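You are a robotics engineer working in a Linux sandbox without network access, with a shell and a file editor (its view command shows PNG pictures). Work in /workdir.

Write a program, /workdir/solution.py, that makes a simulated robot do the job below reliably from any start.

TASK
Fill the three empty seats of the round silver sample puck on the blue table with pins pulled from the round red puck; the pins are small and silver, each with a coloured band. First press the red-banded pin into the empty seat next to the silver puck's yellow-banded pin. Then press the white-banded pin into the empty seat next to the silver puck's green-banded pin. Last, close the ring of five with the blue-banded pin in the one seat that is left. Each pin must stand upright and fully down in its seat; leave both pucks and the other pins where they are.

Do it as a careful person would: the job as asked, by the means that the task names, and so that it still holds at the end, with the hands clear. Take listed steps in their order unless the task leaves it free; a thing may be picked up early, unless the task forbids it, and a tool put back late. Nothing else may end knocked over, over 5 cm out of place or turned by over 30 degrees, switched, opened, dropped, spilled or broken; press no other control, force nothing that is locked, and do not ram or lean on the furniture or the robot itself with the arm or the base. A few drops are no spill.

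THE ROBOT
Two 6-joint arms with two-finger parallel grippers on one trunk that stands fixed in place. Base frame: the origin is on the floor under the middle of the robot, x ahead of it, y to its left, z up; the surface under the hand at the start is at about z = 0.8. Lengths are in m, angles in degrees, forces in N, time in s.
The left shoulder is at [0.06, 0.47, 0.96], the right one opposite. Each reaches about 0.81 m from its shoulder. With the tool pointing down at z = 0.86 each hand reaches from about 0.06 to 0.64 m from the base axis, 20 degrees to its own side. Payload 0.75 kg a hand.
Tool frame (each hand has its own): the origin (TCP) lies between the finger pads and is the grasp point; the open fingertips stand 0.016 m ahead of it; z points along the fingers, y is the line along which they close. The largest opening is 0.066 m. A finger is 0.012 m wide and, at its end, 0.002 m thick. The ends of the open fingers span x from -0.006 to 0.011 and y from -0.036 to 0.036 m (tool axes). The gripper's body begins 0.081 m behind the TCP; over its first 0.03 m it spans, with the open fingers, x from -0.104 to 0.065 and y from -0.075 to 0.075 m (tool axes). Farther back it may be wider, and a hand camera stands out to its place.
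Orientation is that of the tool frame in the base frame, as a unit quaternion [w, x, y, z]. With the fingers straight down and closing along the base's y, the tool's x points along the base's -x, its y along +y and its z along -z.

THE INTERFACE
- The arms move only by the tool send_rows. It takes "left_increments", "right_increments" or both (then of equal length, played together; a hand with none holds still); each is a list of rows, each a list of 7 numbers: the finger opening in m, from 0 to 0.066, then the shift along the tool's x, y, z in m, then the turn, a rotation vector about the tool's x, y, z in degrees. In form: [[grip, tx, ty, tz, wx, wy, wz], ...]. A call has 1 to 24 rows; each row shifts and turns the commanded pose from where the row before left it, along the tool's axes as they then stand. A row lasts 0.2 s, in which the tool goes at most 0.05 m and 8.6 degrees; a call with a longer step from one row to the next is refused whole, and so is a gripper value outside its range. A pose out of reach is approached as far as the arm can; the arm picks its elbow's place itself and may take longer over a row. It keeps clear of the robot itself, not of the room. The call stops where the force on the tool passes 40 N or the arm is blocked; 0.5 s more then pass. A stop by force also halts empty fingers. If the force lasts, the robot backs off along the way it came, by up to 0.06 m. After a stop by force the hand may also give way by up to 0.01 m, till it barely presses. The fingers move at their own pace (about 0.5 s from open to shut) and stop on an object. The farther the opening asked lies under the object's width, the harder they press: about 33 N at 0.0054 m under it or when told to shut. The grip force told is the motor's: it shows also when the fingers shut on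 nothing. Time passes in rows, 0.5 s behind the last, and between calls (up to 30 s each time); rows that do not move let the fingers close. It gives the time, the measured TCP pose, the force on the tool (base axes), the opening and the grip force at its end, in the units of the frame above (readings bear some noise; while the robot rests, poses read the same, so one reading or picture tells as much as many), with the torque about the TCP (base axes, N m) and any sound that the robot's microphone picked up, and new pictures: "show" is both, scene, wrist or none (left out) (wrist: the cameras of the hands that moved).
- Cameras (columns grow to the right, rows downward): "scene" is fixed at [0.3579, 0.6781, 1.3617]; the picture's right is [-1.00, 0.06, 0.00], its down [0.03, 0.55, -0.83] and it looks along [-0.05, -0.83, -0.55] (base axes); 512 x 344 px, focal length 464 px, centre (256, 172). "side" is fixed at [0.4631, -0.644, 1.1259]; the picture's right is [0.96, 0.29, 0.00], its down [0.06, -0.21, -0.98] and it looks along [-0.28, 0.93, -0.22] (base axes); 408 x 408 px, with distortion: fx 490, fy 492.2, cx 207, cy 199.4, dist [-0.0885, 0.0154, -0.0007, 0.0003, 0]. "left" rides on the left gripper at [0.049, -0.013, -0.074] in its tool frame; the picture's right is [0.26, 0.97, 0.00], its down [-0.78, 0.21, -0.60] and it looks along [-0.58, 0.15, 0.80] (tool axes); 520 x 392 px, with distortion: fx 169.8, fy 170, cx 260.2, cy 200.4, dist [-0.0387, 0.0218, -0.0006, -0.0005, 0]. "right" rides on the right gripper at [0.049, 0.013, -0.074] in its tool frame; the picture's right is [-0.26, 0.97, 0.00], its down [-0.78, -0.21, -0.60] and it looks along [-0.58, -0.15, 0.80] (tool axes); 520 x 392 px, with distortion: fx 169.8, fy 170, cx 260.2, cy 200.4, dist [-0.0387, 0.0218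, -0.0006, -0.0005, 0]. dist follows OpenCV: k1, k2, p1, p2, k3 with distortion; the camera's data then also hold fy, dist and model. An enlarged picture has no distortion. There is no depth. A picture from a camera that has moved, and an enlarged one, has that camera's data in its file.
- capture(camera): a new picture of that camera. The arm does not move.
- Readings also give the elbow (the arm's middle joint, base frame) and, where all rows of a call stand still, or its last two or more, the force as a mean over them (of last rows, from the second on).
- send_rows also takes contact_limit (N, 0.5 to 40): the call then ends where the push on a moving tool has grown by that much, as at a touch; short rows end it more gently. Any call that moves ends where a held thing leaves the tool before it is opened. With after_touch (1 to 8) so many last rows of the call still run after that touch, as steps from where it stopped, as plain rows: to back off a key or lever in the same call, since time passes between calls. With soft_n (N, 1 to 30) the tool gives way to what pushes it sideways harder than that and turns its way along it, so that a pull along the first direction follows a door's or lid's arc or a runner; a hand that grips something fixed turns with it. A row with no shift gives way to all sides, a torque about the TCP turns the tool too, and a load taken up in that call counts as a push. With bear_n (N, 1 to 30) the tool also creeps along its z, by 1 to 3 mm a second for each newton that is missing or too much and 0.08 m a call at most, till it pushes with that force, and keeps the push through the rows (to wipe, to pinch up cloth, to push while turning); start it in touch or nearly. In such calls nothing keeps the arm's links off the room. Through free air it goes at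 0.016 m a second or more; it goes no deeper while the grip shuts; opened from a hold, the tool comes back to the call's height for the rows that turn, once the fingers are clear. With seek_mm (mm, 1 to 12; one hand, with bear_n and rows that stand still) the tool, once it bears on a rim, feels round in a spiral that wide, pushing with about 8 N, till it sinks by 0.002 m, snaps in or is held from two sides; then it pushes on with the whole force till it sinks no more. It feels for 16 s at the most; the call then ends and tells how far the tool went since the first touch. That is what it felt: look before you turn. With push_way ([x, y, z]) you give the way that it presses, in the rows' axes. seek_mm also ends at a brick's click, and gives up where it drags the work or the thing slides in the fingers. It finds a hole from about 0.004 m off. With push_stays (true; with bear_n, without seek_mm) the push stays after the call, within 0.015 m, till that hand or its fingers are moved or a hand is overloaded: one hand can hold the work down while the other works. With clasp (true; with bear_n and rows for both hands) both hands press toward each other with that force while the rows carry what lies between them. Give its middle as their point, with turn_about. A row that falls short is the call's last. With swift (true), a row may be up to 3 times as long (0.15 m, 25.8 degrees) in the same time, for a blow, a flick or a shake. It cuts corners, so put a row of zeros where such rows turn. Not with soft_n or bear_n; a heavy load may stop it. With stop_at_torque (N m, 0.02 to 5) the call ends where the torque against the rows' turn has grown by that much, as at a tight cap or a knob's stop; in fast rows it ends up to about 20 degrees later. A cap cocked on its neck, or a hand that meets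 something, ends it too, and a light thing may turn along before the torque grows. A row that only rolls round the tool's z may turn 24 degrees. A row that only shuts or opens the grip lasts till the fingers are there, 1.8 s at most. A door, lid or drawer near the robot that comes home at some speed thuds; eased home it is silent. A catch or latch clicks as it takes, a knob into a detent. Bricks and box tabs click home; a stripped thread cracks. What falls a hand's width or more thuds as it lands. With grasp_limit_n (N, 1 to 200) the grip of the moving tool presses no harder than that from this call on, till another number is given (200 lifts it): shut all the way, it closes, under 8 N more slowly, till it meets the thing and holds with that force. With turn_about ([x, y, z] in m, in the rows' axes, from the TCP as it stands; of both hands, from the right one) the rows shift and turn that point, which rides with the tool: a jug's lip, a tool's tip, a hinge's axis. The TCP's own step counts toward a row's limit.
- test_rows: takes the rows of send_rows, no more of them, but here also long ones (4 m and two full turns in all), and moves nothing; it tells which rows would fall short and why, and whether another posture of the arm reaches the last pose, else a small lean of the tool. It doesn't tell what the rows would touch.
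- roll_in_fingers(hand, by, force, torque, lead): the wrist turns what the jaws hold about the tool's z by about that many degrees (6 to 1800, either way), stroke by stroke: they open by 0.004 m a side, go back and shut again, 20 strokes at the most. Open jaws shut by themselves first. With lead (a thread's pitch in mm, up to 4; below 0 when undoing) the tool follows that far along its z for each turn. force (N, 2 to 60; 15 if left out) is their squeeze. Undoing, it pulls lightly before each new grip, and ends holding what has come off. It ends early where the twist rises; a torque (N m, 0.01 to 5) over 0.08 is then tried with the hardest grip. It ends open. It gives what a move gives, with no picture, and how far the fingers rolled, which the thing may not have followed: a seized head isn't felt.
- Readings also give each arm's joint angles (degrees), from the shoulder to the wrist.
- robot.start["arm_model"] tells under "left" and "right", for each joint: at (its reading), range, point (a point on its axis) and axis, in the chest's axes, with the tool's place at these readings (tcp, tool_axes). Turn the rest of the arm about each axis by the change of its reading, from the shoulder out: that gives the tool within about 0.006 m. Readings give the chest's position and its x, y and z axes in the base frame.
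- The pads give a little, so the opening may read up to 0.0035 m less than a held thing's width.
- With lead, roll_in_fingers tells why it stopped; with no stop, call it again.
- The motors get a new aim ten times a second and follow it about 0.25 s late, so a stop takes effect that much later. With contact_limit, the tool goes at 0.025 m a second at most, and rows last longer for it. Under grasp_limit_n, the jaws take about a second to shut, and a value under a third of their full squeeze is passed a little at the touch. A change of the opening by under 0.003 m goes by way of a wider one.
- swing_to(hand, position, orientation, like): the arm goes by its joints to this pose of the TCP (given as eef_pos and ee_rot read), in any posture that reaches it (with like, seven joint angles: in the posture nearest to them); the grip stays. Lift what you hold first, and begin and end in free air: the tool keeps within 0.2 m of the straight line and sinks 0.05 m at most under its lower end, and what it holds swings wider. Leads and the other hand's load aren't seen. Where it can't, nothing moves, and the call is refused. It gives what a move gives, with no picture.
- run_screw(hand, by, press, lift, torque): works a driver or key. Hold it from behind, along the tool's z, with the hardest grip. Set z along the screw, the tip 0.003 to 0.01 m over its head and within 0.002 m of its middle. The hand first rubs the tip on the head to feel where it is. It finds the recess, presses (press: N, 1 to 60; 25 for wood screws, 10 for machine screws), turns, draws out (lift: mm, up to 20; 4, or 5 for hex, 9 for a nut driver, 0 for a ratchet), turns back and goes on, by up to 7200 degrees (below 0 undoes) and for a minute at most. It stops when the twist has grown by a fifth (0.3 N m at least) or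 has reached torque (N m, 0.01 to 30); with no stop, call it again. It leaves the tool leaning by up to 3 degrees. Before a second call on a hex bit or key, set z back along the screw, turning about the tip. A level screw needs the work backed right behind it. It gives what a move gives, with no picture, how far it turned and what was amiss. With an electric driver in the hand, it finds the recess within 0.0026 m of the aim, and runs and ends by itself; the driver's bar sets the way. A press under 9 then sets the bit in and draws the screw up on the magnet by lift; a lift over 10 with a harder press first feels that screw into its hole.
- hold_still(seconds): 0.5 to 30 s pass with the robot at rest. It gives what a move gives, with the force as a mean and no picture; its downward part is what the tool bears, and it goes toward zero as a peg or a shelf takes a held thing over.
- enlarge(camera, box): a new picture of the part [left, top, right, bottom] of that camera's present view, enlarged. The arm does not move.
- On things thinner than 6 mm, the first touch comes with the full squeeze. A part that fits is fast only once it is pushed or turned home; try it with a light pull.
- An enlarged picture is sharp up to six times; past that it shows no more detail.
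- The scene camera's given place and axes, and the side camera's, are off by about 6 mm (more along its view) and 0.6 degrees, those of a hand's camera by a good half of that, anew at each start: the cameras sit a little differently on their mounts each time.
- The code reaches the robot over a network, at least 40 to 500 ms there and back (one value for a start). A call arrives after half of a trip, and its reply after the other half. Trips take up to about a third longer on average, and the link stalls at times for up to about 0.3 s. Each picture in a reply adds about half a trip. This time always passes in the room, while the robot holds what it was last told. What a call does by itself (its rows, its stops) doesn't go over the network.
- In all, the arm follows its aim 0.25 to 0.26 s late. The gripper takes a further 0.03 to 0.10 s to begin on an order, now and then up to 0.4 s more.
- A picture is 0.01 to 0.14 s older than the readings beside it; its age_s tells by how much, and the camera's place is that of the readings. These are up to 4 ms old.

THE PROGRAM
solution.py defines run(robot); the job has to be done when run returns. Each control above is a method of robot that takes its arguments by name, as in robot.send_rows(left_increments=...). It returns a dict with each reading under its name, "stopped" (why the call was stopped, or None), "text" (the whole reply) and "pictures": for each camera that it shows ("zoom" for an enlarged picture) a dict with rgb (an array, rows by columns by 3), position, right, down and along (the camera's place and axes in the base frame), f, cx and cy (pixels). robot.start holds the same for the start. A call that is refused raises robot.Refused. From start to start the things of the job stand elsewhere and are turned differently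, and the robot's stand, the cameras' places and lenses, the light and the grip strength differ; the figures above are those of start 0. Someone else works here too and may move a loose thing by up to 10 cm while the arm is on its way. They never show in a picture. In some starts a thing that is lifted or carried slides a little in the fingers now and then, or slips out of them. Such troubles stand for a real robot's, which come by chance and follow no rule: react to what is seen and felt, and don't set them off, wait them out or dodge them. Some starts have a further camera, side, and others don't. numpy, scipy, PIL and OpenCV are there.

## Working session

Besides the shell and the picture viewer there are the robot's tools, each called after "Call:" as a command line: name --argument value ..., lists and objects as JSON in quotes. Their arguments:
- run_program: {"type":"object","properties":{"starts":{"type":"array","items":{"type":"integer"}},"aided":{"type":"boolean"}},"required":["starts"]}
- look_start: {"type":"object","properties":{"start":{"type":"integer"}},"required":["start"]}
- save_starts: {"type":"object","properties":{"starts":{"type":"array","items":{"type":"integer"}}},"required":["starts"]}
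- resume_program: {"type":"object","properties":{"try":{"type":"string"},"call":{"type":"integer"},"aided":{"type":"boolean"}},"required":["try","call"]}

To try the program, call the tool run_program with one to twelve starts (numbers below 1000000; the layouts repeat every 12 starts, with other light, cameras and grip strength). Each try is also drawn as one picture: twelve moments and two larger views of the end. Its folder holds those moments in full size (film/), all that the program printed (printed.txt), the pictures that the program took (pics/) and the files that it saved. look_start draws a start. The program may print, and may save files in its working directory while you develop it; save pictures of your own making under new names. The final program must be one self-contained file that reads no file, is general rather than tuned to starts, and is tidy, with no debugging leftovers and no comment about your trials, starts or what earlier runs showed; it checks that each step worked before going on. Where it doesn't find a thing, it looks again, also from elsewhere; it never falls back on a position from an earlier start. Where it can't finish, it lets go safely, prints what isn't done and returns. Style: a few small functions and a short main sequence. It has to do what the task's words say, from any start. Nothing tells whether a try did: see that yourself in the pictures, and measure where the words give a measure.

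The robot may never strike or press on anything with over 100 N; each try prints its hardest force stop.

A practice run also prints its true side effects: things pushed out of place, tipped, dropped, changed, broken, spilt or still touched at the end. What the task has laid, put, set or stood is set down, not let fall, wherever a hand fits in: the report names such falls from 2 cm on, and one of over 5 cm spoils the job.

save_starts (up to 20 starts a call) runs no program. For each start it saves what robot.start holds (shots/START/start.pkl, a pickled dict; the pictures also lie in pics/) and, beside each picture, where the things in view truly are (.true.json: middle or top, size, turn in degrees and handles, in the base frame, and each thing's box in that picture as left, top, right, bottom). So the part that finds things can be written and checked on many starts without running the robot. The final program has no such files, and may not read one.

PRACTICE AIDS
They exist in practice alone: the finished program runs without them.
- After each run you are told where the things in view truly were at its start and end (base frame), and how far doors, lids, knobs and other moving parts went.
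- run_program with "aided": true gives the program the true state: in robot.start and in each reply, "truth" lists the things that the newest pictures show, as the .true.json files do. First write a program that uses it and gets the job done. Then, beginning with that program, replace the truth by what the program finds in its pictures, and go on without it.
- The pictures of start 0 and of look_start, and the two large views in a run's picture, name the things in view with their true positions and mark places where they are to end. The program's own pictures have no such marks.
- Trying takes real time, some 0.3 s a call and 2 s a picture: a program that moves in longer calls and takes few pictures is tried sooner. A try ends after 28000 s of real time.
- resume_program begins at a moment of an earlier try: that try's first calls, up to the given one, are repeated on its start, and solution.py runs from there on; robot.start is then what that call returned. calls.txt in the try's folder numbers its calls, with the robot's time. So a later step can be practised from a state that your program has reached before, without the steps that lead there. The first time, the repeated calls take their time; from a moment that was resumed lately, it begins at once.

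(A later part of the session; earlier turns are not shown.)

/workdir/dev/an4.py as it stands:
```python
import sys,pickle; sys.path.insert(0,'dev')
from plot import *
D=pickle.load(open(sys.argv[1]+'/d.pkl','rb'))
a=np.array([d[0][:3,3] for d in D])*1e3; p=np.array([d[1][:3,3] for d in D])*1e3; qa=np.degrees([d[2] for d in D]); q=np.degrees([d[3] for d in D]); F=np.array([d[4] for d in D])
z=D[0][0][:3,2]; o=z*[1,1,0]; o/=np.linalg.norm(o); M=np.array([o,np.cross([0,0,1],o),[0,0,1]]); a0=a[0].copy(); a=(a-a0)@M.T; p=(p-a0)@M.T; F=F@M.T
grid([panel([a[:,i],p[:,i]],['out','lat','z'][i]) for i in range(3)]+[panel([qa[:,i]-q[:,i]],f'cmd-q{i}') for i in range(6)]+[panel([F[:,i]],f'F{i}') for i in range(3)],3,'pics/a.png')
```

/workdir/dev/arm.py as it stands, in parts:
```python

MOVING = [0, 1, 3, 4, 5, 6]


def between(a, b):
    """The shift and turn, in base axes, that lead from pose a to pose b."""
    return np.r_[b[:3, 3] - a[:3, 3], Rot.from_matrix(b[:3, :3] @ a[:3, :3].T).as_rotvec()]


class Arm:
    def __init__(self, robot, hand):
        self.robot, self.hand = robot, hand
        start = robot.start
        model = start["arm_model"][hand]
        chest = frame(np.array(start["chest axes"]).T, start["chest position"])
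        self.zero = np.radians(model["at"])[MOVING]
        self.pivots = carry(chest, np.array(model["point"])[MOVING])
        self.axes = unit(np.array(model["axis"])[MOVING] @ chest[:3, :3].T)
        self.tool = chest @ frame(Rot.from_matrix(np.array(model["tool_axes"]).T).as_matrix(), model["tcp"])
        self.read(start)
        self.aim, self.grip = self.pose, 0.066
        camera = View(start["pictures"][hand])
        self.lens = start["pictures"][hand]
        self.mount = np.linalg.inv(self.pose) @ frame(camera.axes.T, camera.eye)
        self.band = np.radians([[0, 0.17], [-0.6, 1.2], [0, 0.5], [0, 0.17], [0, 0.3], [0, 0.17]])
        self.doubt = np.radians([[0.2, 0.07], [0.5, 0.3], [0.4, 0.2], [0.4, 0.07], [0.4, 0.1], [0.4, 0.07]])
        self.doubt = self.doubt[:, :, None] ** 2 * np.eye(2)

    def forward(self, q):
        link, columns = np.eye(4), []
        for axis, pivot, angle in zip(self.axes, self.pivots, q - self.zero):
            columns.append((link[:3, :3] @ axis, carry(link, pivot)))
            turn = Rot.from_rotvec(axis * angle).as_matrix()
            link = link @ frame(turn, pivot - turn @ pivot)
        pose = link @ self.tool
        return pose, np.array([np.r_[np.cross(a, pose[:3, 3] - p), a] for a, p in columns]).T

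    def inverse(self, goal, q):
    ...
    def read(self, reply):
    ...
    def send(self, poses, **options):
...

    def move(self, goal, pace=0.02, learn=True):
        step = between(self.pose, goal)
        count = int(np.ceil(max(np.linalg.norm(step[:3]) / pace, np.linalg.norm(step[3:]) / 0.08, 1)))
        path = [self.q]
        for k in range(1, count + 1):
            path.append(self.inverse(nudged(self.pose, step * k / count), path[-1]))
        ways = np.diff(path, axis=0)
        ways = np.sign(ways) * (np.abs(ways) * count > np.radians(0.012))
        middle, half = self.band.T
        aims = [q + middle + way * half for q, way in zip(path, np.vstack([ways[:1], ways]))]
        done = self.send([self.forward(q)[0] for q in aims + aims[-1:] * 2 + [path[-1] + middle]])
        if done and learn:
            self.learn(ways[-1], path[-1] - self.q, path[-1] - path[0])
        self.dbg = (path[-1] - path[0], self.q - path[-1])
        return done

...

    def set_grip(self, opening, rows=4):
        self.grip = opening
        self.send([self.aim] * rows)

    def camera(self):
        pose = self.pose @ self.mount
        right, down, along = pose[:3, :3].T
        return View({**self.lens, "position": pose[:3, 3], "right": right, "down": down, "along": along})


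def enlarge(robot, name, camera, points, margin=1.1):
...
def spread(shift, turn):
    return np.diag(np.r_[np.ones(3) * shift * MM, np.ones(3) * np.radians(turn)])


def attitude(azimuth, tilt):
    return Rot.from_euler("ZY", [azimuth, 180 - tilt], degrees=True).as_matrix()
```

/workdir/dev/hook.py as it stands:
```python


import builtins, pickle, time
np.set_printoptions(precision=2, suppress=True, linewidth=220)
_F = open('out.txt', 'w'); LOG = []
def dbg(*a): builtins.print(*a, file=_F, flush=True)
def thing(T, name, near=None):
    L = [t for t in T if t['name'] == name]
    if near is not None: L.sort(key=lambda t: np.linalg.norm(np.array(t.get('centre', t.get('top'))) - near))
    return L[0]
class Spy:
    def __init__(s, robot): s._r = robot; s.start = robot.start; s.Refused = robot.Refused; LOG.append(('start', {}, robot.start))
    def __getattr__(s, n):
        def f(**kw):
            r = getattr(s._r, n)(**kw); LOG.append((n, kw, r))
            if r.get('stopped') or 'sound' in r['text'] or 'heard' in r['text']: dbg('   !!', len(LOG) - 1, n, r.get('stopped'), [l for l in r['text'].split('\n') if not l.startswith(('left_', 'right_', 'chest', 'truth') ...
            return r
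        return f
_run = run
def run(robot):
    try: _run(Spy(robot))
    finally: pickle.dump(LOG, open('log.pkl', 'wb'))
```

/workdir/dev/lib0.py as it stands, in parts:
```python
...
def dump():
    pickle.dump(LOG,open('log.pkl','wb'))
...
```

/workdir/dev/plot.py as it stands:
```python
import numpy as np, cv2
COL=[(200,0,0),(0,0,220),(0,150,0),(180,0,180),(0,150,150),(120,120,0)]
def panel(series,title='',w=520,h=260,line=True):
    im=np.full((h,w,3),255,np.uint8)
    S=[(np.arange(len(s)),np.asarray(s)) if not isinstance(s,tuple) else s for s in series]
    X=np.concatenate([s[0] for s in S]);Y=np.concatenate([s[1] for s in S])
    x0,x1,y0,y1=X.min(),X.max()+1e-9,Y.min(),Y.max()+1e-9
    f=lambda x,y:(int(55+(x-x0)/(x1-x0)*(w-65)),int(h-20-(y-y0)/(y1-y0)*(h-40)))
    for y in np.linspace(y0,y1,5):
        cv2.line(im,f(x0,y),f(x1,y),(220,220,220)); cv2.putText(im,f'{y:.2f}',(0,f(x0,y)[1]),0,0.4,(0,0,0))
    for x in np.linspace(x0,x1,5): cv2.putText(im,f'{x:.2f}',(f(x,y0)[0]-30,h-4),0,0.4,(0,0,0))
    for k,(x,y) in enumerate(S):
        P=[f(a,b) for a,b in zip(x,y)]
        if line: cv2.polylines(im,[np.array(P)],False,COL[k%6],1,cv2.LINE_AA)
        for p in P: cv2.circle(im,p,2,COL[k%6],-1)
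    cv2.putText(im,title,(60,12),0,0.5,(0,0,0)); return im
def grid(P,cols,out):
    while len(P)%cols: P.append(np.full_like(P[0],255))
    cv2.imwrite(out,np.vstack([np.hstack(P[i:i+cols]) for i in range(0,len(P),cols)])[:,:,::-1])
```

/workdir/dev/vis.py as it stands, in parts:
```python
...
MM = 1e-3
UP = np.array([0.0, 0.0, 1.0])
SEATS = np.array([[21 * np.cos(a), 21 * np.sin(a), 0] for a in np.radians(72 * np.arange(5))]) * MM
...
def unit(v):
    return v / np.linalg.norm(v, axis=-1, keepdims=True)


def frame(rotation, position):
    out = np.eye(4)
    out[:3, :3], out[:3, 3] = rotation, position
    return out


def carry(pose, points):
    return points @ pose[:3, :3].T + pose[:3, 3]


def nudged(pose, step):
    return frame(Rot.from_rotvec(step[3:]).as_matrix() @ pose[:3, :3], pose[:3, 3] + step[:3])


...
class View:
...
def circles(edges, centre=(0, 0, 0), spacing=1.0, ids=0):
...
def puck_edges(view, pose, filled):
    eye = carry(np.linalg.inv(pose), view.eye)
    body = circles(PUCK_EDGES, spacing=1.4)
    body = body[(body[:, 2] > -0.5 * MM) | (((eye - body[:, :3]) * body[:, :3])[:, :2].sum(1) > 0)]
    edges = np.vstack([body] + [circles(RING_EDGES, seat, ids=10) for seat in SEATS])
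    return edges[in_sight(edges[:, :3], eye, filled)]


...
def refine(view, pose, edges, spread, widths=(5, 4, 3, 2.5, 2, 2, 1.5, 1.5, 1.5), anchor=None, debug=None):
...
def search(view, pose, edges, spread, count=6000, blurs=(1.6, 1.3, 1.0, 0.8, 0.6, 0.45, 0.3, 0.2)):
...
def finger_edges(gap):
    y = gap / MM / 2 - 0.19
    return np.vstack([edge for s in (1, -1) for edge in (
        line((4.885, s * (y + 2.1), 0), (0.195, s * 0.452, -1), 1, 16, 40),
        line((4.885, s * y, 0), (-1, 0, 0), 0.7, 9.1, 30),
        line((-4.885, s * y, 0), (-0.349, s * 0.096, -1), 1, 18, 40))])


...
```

View /workdir/pics/a.png

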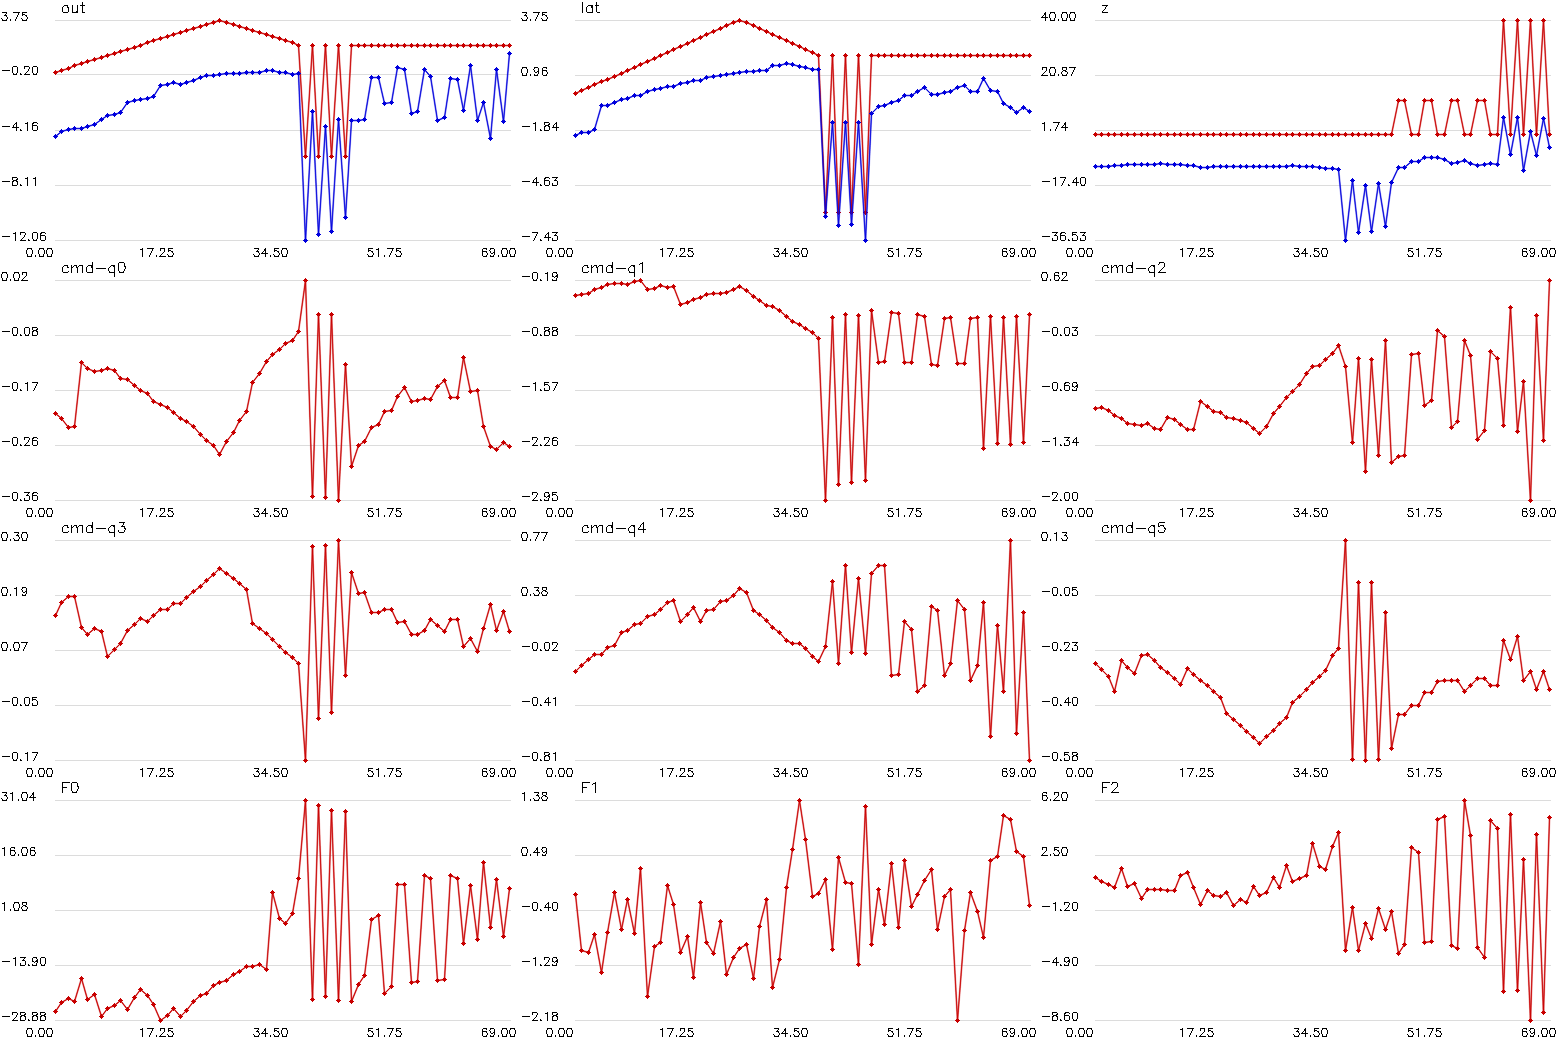

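```bash
cd /workdir; cat > dev/e7.py <<'E'

def run(robot):
    h='left'; B=Arm(robot,'right'); B.move(frame(attitude(0,0),[0.27,-0.42,1.08]),0.03)
    A=Arm(robot,h); sh=A.pivots[1]; p=np.array([0.48,-0.04,0.90]); d=p-sh; az=np.degrees(np.arctan2(d[1],d[0]))
    R=attitude(az,34); out=unit(d*[1,1,0]); lat=np.cross(UP,out); D=[]
    A.move(frame(R,p+[0,0,0.03]),0.025)
    def note(): D.append((A.aim,A.pose,A.inverse(A.aim,A.q),A.q,A.reply[h+'_force'],A.reply['time']))
    def swing(p):
        A.read(robot.swing_to(hand=h,position=p.tolist(),orientation=np.roll(Rot.from_matrix(R).as_quat(),1).tolist(),like=A.reply[h+'_joint angles']))
        A.aim=frame(R,p); note()
    def go(*dps):
        P=[A.aim]
        for dp in dps: P.append(nudged(P[-1],np.r_[dp,0,0,0]))
        A.send(P[1:]); note()
    swing(p); A.read(robot.hold_still(seconds=20)); note()
    for s,n in ((1,8),(-1,16),(1,8)):
        for i in range(n): go(out*0.0001*s)
    A.read(robot.hold_still(seconds=8)); note()
    for i in range(8): go(UP*0.004,-UP*0.004)
    for i in range(4): go(UP*0)
    for i in range(4): swing(p)
    for s in (1,2,3,4,3,2,1,0,-1,-2,-3,-4,0): swing(p+out*0.0001*s)
    for s in (1,0,1,0,1,0): swing(p+UP*0.004*s)
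    pickle.dump(D,open('d.pkl','wb')); dbg([d[-1] for d in D]); dbg(A.reply['text'])
E
cat dev/vis.py dev/arm.py dev/e7.py dev/hook.py > solution.py
```

```text
(no output)
```

Call:
run_program --starts '[1]' --aided true

```text
start 1: the program ran to its end; ended at 93 s after 72 calls; force stops 0; side effects: none; picture: runs/008_start1/film.png
truly, at the start (base frame, m): red sample pin middle [0.485, -0.082, 0.831], turned -90.0 degrees; seat of the silver sample puck top [0.559, 0.055, 0.822], turned -23.0 degrees; white sample pin middle [0.465, -0.067, 0.831], turned -90.0 degrees; seat of the silver sample puck top [0.568, 0.016, 0.822], turned -23.0 degrees; blue sample pin middle [0.505, -0.067, 0.831], turned -90.0 degrees; seat of the silver sample puck top [0.55, 0.032, 0.822], turned -23.0 degrees; yellow sample pin middle [0.473, -0.044, 0.831], turned -90.0 degrees; red sample puck middle [0.485, -0.061, 0.812], turned -90.0 degrees; green sample pin middle [0.497, -0.044, 0.831], turned -90.0 degrees; yellow sample pin middle [0.584, 0.053, 0.831], turned -23.0 degrees; silver sample puck middle [0.57, 0.037, 0.812], turned -23.0 degrees; green sample pin middle [0.589, 0.029, 0.831], turned -23.0 degrees
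truly, at the end (base frame, m): red sample pin middle [0.485, -0.082, 0.831], turned -90.0 degrees; seat of the silver sample puck top [0.559, 0.055, 0.822], turned -23.0 degrees; white sample pin middle [0.465, -0.067, 0.831], turned -90.0 degrees; seat of the silver sample puck top [0.568, 0.016, 0.822], turned -23.0 degrees; blue sample pin middle [0.505, -0.067, 0.831], turned -90.0 degrees; seat of the silver sample puck top [0.55, 0.032, 0.822], turned -23.0 degrees; yellow sample pin middle [0.473, -0.044, 0.831], turned -90.0 degrees; green sample pin middle [0.497, -0.044, 0.831], turned -90.0 degrees; red sample puck middle [0.485, -0.061, 0.812], turned -90.0 degrees; silver sample puck middle [0.57, 0.037, 0.812], turned -23.0 degrees; green sample pin middle [0.589, 0.029, 0.831], turned -23.0 degrees; yellow sample pin middle [0.584, 0.053, 0.831], turned -23.0 degrees; tool head middle [0.705, -0.254, 0.825], turned 147.0 degrees; right shutter button middle [0.838, -0.06, 0.863], slid to -0.0 (shut 0.0, open 0.003); left shutter button middle [0.838, 0.03, 0.863], slid to -0.0 (shut 0.0, open 0.003); spray bottle middle [0.51, 0.07, 0.571], turned -70.0 degrees
truly, parts that move: right shutter button slides from 0 (shut) to 3 (open) mm: -0 at the start, -0 to -0 on the way, -0 at the end; left shutter button slides from 0 (shut) to 3 (open) mm: -0 at the start, -0 to -0 on the way, -0 at the end; scan button slides from 0 (shut) to 3 (open) mm: -0 at the start, -0 to -0 on the way, -0 at the end
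```

```bash
cd /workdir; R=$(ls -d runs/*|tail -1); head -1 $R/out.txt | cut -c300-; python3 dev/an4.py $R
```

```text
 77.9, 78.7, 79.5, 80.3, 81.1, 81.9, 82.7, 83.5, 84.3, 85.1, 85.9, 86.8, 87.5, 88.4, 89.2, 90.0, 90.8, 91.6, 92.4, 93.2]
```

View /workdir/pics/a.png

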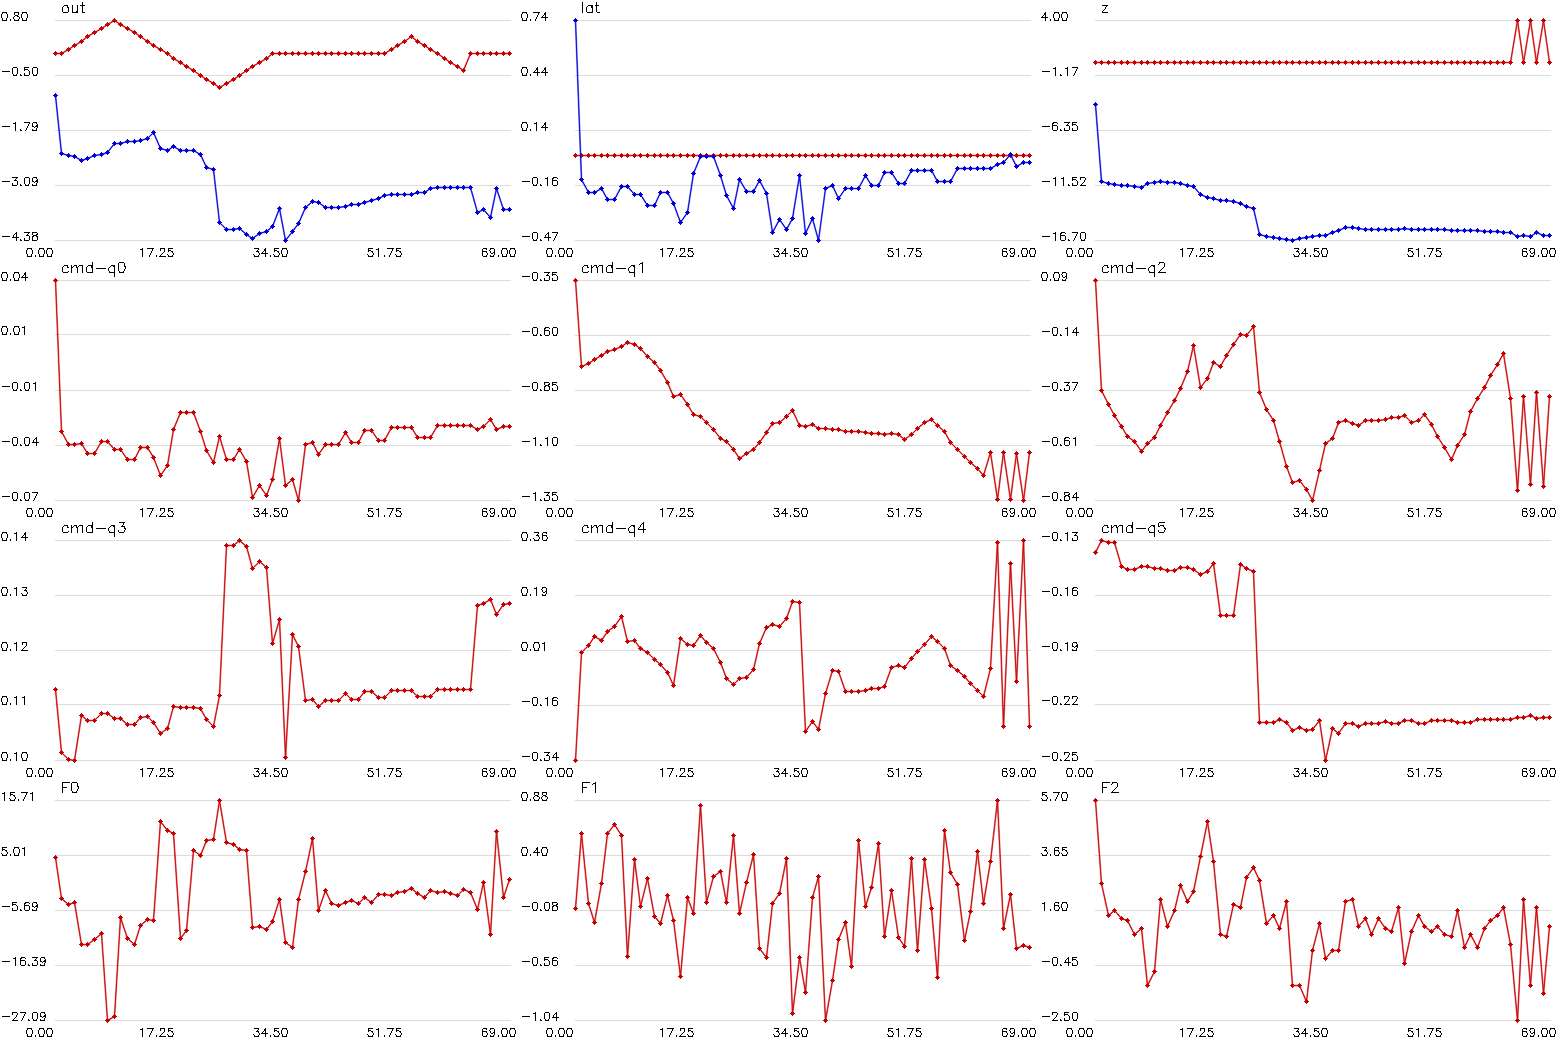

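```bash
cd /workdir; python3 - <<'E'
s=open('dev/arm.py').read()
a=s.index("    def move(self"); b=s.index("    def set_grip")
s=s[:a]+'''    def follow(self, path, learn=0.5):
        """Go through these joint angles. Each joint is led by its friction, and left in the middle of it."""
        path = np.array(path)
        ways = np.diff(path, axis=0)
        ways = np.sign(ways) * (np.abs(ways) * len(ways) > np.radians(0.02))
        aims = list(path + self.sag + np.vstack([ways[:1], ways]) * self.friction)
        done = self.send([self.forward(q)[0] for q in aims + aims[-1:] * 2 + [path[-1] + self.sag]])
        if done:
            self.sag = self.sag + learn * np.clip(path[-1] - self.q, -0.012, 0.012)
        self.dbg = (path[-1] - path[0], self.q - path[-1])
        return done

    def move(self, goal, pace=0.02):
        step = between(self.pose, goal)
        count = int(np.ceil(max(np.linalg.norm(step[:3]) / pace, np.linalg.norm(step[3:]) / 0.08, 1)))
        path = [self.q]
        for k in range(1, count + 1):
            path.append(self.inverse(nudged(self.pose, step * k / count), path[-1]))
        return self.follow(path)

    def nudge(self, point, shift, learn=0.5, pace=0.003):
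        """Shift a point that rides with the hand, by the shoulder's pitch and the wrist alone."""
        count = int(np.ceil(np.linalg.norm(shift) / pace))
        point = carry(np.linalg.inv(self.pose), point)
        path = [self.q]
        for _ in range(count):
            pose, jac = self.forward(path[-1])
            lever = pose[:3, :3] @ point
            rows = np.vstack([jac[:3] + np.cross(jac[3:].T, lever).T, np.cross(pose[:3, 1], UP) @ jac[3:]])
            step = np.zeros(6)
            step[FINE] = np.linalg.solve(rows[:, FINE], np.r_[shift / count, 0])
            path.append(path[-1] + step)
        return self.follow(path, learn)

'''+s[b:]
a=s.index("        self.band = "); b=s.index("    def forward")
s=s[:a]+'''        self.sag = np.radians([0, -0.8, 0, 0, 0, 0])
        self.friction = np.radians([0.16, 1.2, 0.45, 0.15, 0.28, 0.15])

'''+s[b:]
s=s.replace("MOVING = [0, 1, 3, 4, 5, 6]","MOVING = [0, 1, 3, 4, 5, 6]\nFINE = [1, 3, 4, 5]")
open('dev/arm.py','w').write(s)
E
cat > dev/e8.py <<'E'

def mmdeg(s): return np.r_[s[:3]*1e3,np.degrees(s[3:])]
RIM=circles([(33.5,0),(30,5)],spacing=5)[:,:3]
cam=lambda v:frame(v.axes.T,v.eye)
def run(robot):
    T=robot.start['truth']; P={}
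    for n in('red','silver'):
        t=thing(T,n+' sample puck'); P[n]=frame(Rot.from_euler('z',t['yaw'],degrees=True).as_matrix(),[*t['centre'][:2],0.822])
    h='left'; B=Arm(robot,'right'); B.move(frame(attitude(0,0),[0.27,-0.42,1.08]),0.03)
    A=Arm(robot,h); sh=A.pivots[1]; th=33
    filled={'red':[1]*5,'silver':[1,1,0,0,0]}; st={}
    def azim(n): d=P[n][:3,3]-sh; return np.degrees(np.arctan2(d[1],d[0])),unit(d*[1,1,0])
    def look(n,S=spread(1.5,0.7),**kw):
        puck=P[n]; kw=kw or dict(count=1200,blurs=(0.8,0.6,0.4,0.25))
        v=enlarge(robot,h,A.camera(),carry(puck,RIM),1.15)
        Q=search(v,puck,puck_edges(v,puck,filled[n]),S,**kw); Q,q=refine(v,Q,puck_edges(v,Q,filled[n]),S,anchor=puck,widths=(3,2.5,2,2,1.5,1.5,1.5,1.5))
        st['v']=v; st['d']=mmdeg(between(puck,Q)); st['q']=q; P[n]=Q; return v
    az,out=azim('red')
    A.grip=0.05
    A.move(frame(attitude(az,th),P['red'][:3,3]+[0,0,0.11]-0.03*out),0.025)
    A.move(frame(attitude(az,th),P['red'][:3,3]+[0,0,0.07]-0.02*out))
    g0=A.pose@frame(np.eye(3),[0.0025,0,0.016]); E=finger_edges(A.gap)
    v=enlarge(robot,h,A.camera(),carry(g0,E[:,:3]),1.3)
    S=spread(3,0.3); g=search(v,g0,E,S); g,q=refine(v,g,E,S,anchor=g0)
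    tip=np.linalg.inv(cam(v))@g; dbg('tip',q,g0[:3,:3].T@between(g0,g)[:3]*1e3)
    A.set_grip(0.016)
    look('red',spread(8,3.5),count=6000)
    corner=tip@frame(attitude(0,th).T,[4.9*MM,0,0])
    def seatframe(n,k):
        az,out=azim(n); z=P[n][:3,2]; y=unit(np.cross(z,out)); return frame(np.c_[np.cross(y,z),y,z],carry(P[n],SEATS[k]))
    def state(n,k,pt,tag=''):
        v=look(n); e=mmdeg(between(np.eye(4),np.linalg.inv(seatframe(n,k))@cam(v)@pt))
        dbg(tag,len(LOG)-1,'q%.2f'%st['q'],'at',e,'puck',st['d'][:3],'dq',np.degrees(A.dbg[0]),'miss',np.degrees(A.dbg[1]),'F',A.reply[h+'_force'],A.gap,A.reply[h+'_grasp_force']); return e
    def coarse(n,k,pt,z):
        A.move(seatframe(n,k)@frame(np.eye(3),[0,0,z*MM])@np.linalg.inv(cam(st['v'])@pt)@A.pose,0.006); return state(n,k,pt,'coarse')
    def fine(n,k,pt,e,z,learn=0.5):
        A.nudge((cam(st['v'])@pt)[:3,3],seatframe(n,k)[:3,:3]@(np.array([0,0,z])-e[:3])*MM,learn); return state(n,k,pt,f'fine {z}')
    def shot(pt): 
        enlarge(robot,h,A.camera(),(A.pose@A.mount@pt)[:3,3][None]); s=View(robot.start['pictures']['scene']); enlarge(robot,'scene',s,(A.pose@A.mount@pt)[:3,3][None])
    k=4
    e=coarse('red',k,corner,28); e=coarse('red',k,corner,25)
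    for z in (25,25,25,12,8,6,6,6,6): e=fine('red',k,corner,e,z)
    e=fine('red',k,corner,e,1,0); shot(corner)
    A.set_grip(0.0,5); e=state('red',k,corner,'shut'); shot(corner)
    pin=corner@np.linalg.inv(frame(Rot.from_rotvec(e[3:],degrees=True).as_matrix(),e[:3]*MM*[1,0,1]))
    filled['red'][k]=0
    e=state('red',k,pin,'pin'); e=fine('red',k,pin,e,8); shot(corner); e=fine('red',k,pin,e,28); shot(corner)
    az,out=azim('silver'); d=between(np.eye(4),P['red']@np.linalg.inv(frame(Rot.from_euler('z',-90,degrees=True).as_matrix(),[*thing(T,'red sample puck')['centre'][:2],0.822])))
    A.move(frame(attitude(az,th),P['silver'][:3,3]+[0,0,0.06]-0.02*out),0.015)
    look('silver',spread(8,3.5),count=6000); k=2
    e=coarse('silver',k,pin,25); e=coarse('silver',k,pin,22); shot(corner)
    for z in (22,22,10,6,6,6,6): e=fine('silver',k,pin,e,z)
    shot(corner)
    e=fine('silver',k,pin,e,-3,0); shot(corner)
    e=fine('silver',k,pin,e*[0,0,1,0,0,0],-8,0); shot(corner)
    A.set_grip(0.016,5); e=state('silver',k,pin,'open'); shot(corner)
    e=fine('silver',k,pin,e*[0,0,1,0,0,0],28); shot(corner)
E
cat dev/vis.py dev/arm.py dev/e8.py dev/hook.py > solution.py
```

```text
(no output)
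```

Call:
run_program --starts '[1]' --aided true

```text
start 1: the program ran to its end; ended at 90 s after 85 calls; force stops 0; side effects: none; picture: runs/009_start1/film.png
truly, at the start (base frame, m): red sample pin middle [0.485, -0.082, 0.831], turned -90.0 degrees; seat of the silver sample puck top [0.559, 0.055, 0.822], turned -23.0 degrees; white sample pin middle [0.465, -0.067, 0.831], turned -90.0 degrees; seat of the silver sample puck top [0.568, 0.016, 0.822], turned -23.0 degrees; blue sample pin middle [0.505, -0.067, 0.831], turned -90.0 degrees; seat of the silver sample puck top [0.55, 0.032, 0.822], turned -23.0 degrees; yellow sample pin middle [0.473, -0.044, 0.831], turned -90.0 degrees; red sample puck middle [0.485, -0.061, 0.812], turned -90.0 degrees; green sample pin middle [0.497, -0.044, 0.831], turned -90.0 degrees; yellow sample pin middle [0.584, 0.053, 0.831], turned -23.0 degrees; silver sample puck middle [0.57, 0.037, 0.812], turned -23.0 degrees; green sample pin middle [0.589, 0.029, 0.831], turned -23.0 degrees
truly, at the end (base frame, m): red sample pin middle [0.484, -0.081, 0.831], turned -92.0 degrees; seat of the silver sample puck top [0.561, 0.054, 0.822], turned -23.0 degrees; white sample pin middle [0.561, 0.053, 0.831], turned -78.0 degrees; seat of the silver sample puck top [0.569, 0.015, 0.822], turned -23.0 degrees; blue sample pin middle [0.504, -0.067, 0.831], turned -92.0 degrees; seat of the silver sample puck top [0.551, 0.031, 0.822], turned -23.0 degrees; yellow sample pin middle [0.585, 0.052, 0.831], turned -23.0 degrees; green sample pin middle [0.59, 0.028, 0.831], turned -23.0 degrees; silver sample puck middle [0.571, 0.036, 0.812], turned -23.0 degrees; green sample pin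 middle [0.497, -0.044, 0.831], turned -92.0 degrees; yellow sample pin middle [0.472, -0.043, 0.831], turned -92.0 degrees; red sample puck middle [0.484, -0.06, 0.812], turned -92.0 degrees; left shutter button middle [0.838, 0.03, 0.863], slid to -0.0 (shut 0.0, open 0.003); x-ray off button middle [0.838, 0.12, 0.863], slid to -0.0 (shut 0.0, open 0.003); right shutter button middle [0.838, -0.06, 0.863], slid to -0.0 (shut 0.0, open 0.003); tool head middle [0.705, -0.254, 0.825], turned 147.0 degrees
truly, parts that move: right shutter button slides from 0 (shut) to 3 (open) mm: -0 at the start, -0 to -0 on the way, -0 at the end; left shutter button slides from 0 (shut) to 3 (open) mm: -0 at the start, -0 to -0 on the way, -0 at the end; scan button slides from 0 (shut) to 3 (open) mm: -0 at the start, -0 to -0 on the way, -0 at the end; x-ray off button slides from 0 (shut) to 3 (open) mm: -0 at the start, -0 to -0 on the way, -0 at the end
```

```bash
cd /workdir; R=$(ls -d runs/*|tail -1); cat $R/out.txt | sed 's/  */ /g; s/\[ /[/g'
```

```text
tip 0.94780705263401 [0.86 -4.54 1.74]
coarse 8 q0.62 at [0.22 -2.15 29.96 0.06 -0.03 -0.25] puck [-0.25 1.6 -0.82] dq [0.77 4.04 -3.04 4.22 -1.77 -0.83] miss [0.12 -0.16 -0.02 -0.02 0.36 -0.06] F [-11.6, 14.1, -2.9] 0.0159 0.0
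coarse 10 q0.60 at [-0.27 0.96 24.9 0.12 -0.1 0.17] puck [0.4 -0.11 0.17] dq [-0.16 0.29 0.42 0.05 -0.67 0.03] miss [-0.06 -0.12 0.2 -0.18 -0.01 0.17] F [-2.6, 4.6, 0.1] 0.0159 0.2
fine 25 12 q0.62 at [2.21 -0.11 26.17 0.07 -0.88 -0.3 ] puck [-0.3 0.2 -0.15] dq [0. 0.01 0. 0.4 -0.1 -0.7 ] miss [-0.01 -0.02 0.06 0.03 -0.81 -0.02] F [10.6, -13.1, -0.3] 0.0159 0.1
fine 25 14 q0.61 at [-0.79 -0.49 24.38 -0.04 0.03 -0.36] puck [0.37 0.42 -0.08] dq [0. -0.02 0. -0.07 0.7 0.09] miss [0. 0.05 -0.02 0.15 0.16 -0.07] F [-6.9, 8.3, -2.1] 0.0159 0.0
fine 25 16 q0.61 at [1.04 -0.12 25.63 -0.08 -0.52 -0.09] puck [0.01 -0.4 0.15] dq [0. -0.02 0. -0.2 -0.23 0.37] miss [0. 0. -0.01 0.1 -0.27 -0.08] F [-0.8, 1.0, -1.4] 0.0159 0.1
fine 12 18 q0.57 at [-0.13 -1.5 11.54 -0.14 0.15 -0.62] puck [0.51 0.84 -0.12] dq [0. 1.24 0. 0.37 -0.49 -0.62] miss [0.01 -0.01 0.13 0.16 -0.08 -0.16] F [-5.5, 8.0, -2.4] 0.0159 0.0
fine 8 20 q0.53 at [-0.17 0.34 7.66 -0.07 0.28 0.27] puck [0.4 -0.3 0.09] dq [0. 0.34 0. -0.51 -0.27 0.91] miss [0.01 0.01 0.01 -0.29 -0.03 0.4 ] F [4.2, -5.6, 0.3] 0.0159 0.1
fine 6 22 q0.49 at [-0.92 0.68 4.56 0.04 0.63 0.23] puck [0.1 0.48 0.16] dq [0. 0.17 0. 0.2 -0.18 -0.35] miss [-0. 0.11 -0.09 -0.3 0.32 0.36] F [-2.9, 4.2, -1.9] 0.0159 0.0
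fine 6 24 q0.51 at [-0.17 -0.88 5.44 -0.17 0.43 -0.29] puck [-0.24 -0.11 -0.26] dq [0. -0.09 0. 0.26 -0.22 -0.46] miss [-0.01 0.07 -0.01 0.39 0.05 -0.35] F [4.1, -5.6, 0.7] 0.0159 0.0
fine 6 26 q0.51 at [0.13 0.45 6.08 -0.12 0.33 0.34] puck [0.08 -0.16 0.03] dq [0. -0.05 0. -0.39 -0.01 0.68] miss [0.01 -0.01 -0. -0.2 -0.02 0.21] F [-6.3, 7.5, -1.7] 0.0159 0.0
fine 6 28 q0.52 at [0.79 0.4 6.57 -0.12 0.13 0.36] puck [-0.15 0.12 -0.02] dq [0. 0. 0. 0.19 0.04 -0.34] miss [0.01 0. -0.04 -0.15 -0.17 0.34] F [12.2, -15.2, 0.8] 0.0159 0.1
fine 1 30 q0.51 at [0.41 -1. 3.91 -0.24 0.28 -0.23] puck [0.16 0.08 0.14] dq [0. 0.49 0. 0.33 -0.12 -0.58] miss [-0.01 -0.28 0.03 0.24 0.02 -0.32] F [-10.4, 13.5, -1.7] 0.0159 0.0
shut 34 q0.49 at [-0.47 0.4 4.13 -0.19 0.52 -0.21] puck [-0.21 -0.64 -0.22] dq [0. 0.49 0. 0.33 -0.12 -0.58] miss [-0.01 -0.28 0.03 0.24 0.02 -0.32] F [-12.5, 14.4, -0.3] 0.0095 28.9
pin 37 q0.49 at [-0. 0.45 0.12 -0.01 0.01 0. ] puck [-0.07 0. 0.07] dq [0. 0.49 0. 0.33 -0.12 -0.58] miss [-0.01 -0.28 0.03 0.24 0.02 -0.32] F [-12.5, 14.4, -0.3] 0.0095 28.9
fine 8 39 q0.51 at [0.51 0.08 3.39 0.01 0.03 -0.07] puck [-0.09 0.4 0.2 ] dq [0. -0.76 0. -0.07 0.55 0.11] miss [-0.01 0.53 -0.2 -0.03 -0.04 -0.08] F [14.1, -19.4, 0.4] 0.0095 29.1
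fine 28 43 q0.60 at [0.03 1.26 25.46 0.02 -0.27 0.54] puck [-1.52 -0.44 -0.09] dq [0. -2.39 0. -0.75 1.74 1.27] miss [-0.02 0.14 0.13 0.16 0.06 -0.36] F [11.6, -15.9, -0.6] 0.0095 29.3
coarse 49 q0.51 at [-1.29 0.16 25.79 -0.12 -0.31 -0.17] puck [0.97 0.33 1.21] dq [-2.1 0.39 1.66 7.16 -2.36 -6.09] miss [-0.15 -0.39 0.33 0.36 0.04 -0.5 ] F [-9.7, 9.1, -3.8] 0.0095 28.6
coarse 51 q0.52 at [1.05 -1.85 26.03 -0.24 -0.16 -0.15] puck [-0.24 0.07 -0.22] dq [0.13 0.74 -0.78 -0.47 0.31 0.55] miss [0.11 -0.19 -0.35 0.26 0.4 -0.08] F [-9.1, 5.4, -0.9] 0.0095 28.7
fine 22 55 q0.48 at [-0.96 -0.72 20.36 -0.4 0.69 0.68] puck [0.44 0.18 0.06] dq [0. 0.33 0. -0.74 0.08 1.24] miss [-0.01 0.13 -0.08 0.14 0.3 -0.04] F [0.7, -1.5, -1.4] 0.0095 29.4
fine 22 57 q0.51 at [-0.04 0.44 21.17 -0.21 0.26 1.01] puck [-0.17 -0.35 0.02] dq [0. -0.11 0. -0.31 -0.22 0.59] miss [-0. 0.03 0.14 -0.09 -0.34 -0.08] F [1.2, -0.4, -3.0] 0.0095 28.8
fine 10 59 q0.46 at [1.42 -0.96 13.24 -0.37 0.22 0.6 ] puck [0.29 0.68 -0.13] dq [0. 1.11 0. 0.62 -0.72 -1.07] miss [0.01 -0.25 0.06 0.09 -0.22 0.28] F [6.0, -5.0, 0.7] 0.0095 29.2
fine 6 61 q0.42 at [-0.75 -0.8 6.57 -0.63 0.75 1.11] puck [0.19 0.29 0.03] dq [0. 0.64 0. -0.24 -0.03 0.39] miss [0.01 -0.19 0.22 0.02 -0.06 0.3 ] F [-5.6, 3.7, -1.9] 0.0095 29.0
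fine 6 63 q0.42 at [-0.29 -0.01 6.12 -0.68 0.63 1.48] puck [0.08 0.08 -0.03] dq [0. 0.1 0. -0.29 -0.3 0.54] miss [0. -0.04 -0. -0.19 0.2 0.05] F [-11.0, 7.8, -1.9] 0.0095 28.8
fine 6 65 q0.43 at [0.55 0.54 6.52 -0.52 0.35 1.46] puck [0.08 -0.08 0.02] dq [0. 0.03 0. 0.02 -0.11 -0.03] miss [-0.04 0.02 -0.04 0.16 -0.22 -0.06] F [6.2, -5.3, -0.4] 0.0095 28.4
fine 6 67 q0.42 at [-0.84 0.46 5.47 -0.32 0.75 1.03] puck [0.37 -0.03 0.15] dq [0. 0.02 0. 0.23 0.16 -0.42] miss [0.01 -0. -0. -0.29 0.26 -0.05] F [5.9, -3.9, -0.4] 0.0095 29.0
fine -3 71 q0.40 at [1.68 -0.23 0.26 -0.28 0.45 0.57] puck [-0.6 0.99 -0.17] dq [0. 0.9 0. 0.6 -0.88 -1. ] miss [-0.01 -0.25 -0.07 -0.24 0.01 0.25] F [-8.5, 7.2, -0.6] 0.0095 29.4
fine -8 75 q0.41 at [1.88 0.05 0.13 -0.04 -0.23 0.18] puck [2.1 -2.11 0.11] dq [0. 0.83 0. 0.34 -0.61 -0.56] miss [-0.02 -0.54 -0.32 -0.06 0.01 -0.14] F [1.9, -2.0, 2.2] 0.0095 28.2
open 79 q0.43 at [2.13 -0.83 -0.05 -0.29 -0.3 0.2 ] puck [-0.14 0.17 -0.28] dq [0. 0.83 0. 0.34 -0.61 -0.56] miss [-0.02 -0.54 -0.32 -0.06 0.01 -0.14] F [2.8, -2.1, 1.5] 0.0163 0.0
fine 28 83 q0.55 at [1.01 1.17 21.85 -0.09 -0.42 1.29] puck [-0.92 -1.07 0.37] dq [0. -2.79 0. -1.13 1.85 1.85] miss [0.02 0.56 -0.11 -0.25 0.26 0.19] F [2.2, -0.8, -3.3] 0.0163 0.1
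```

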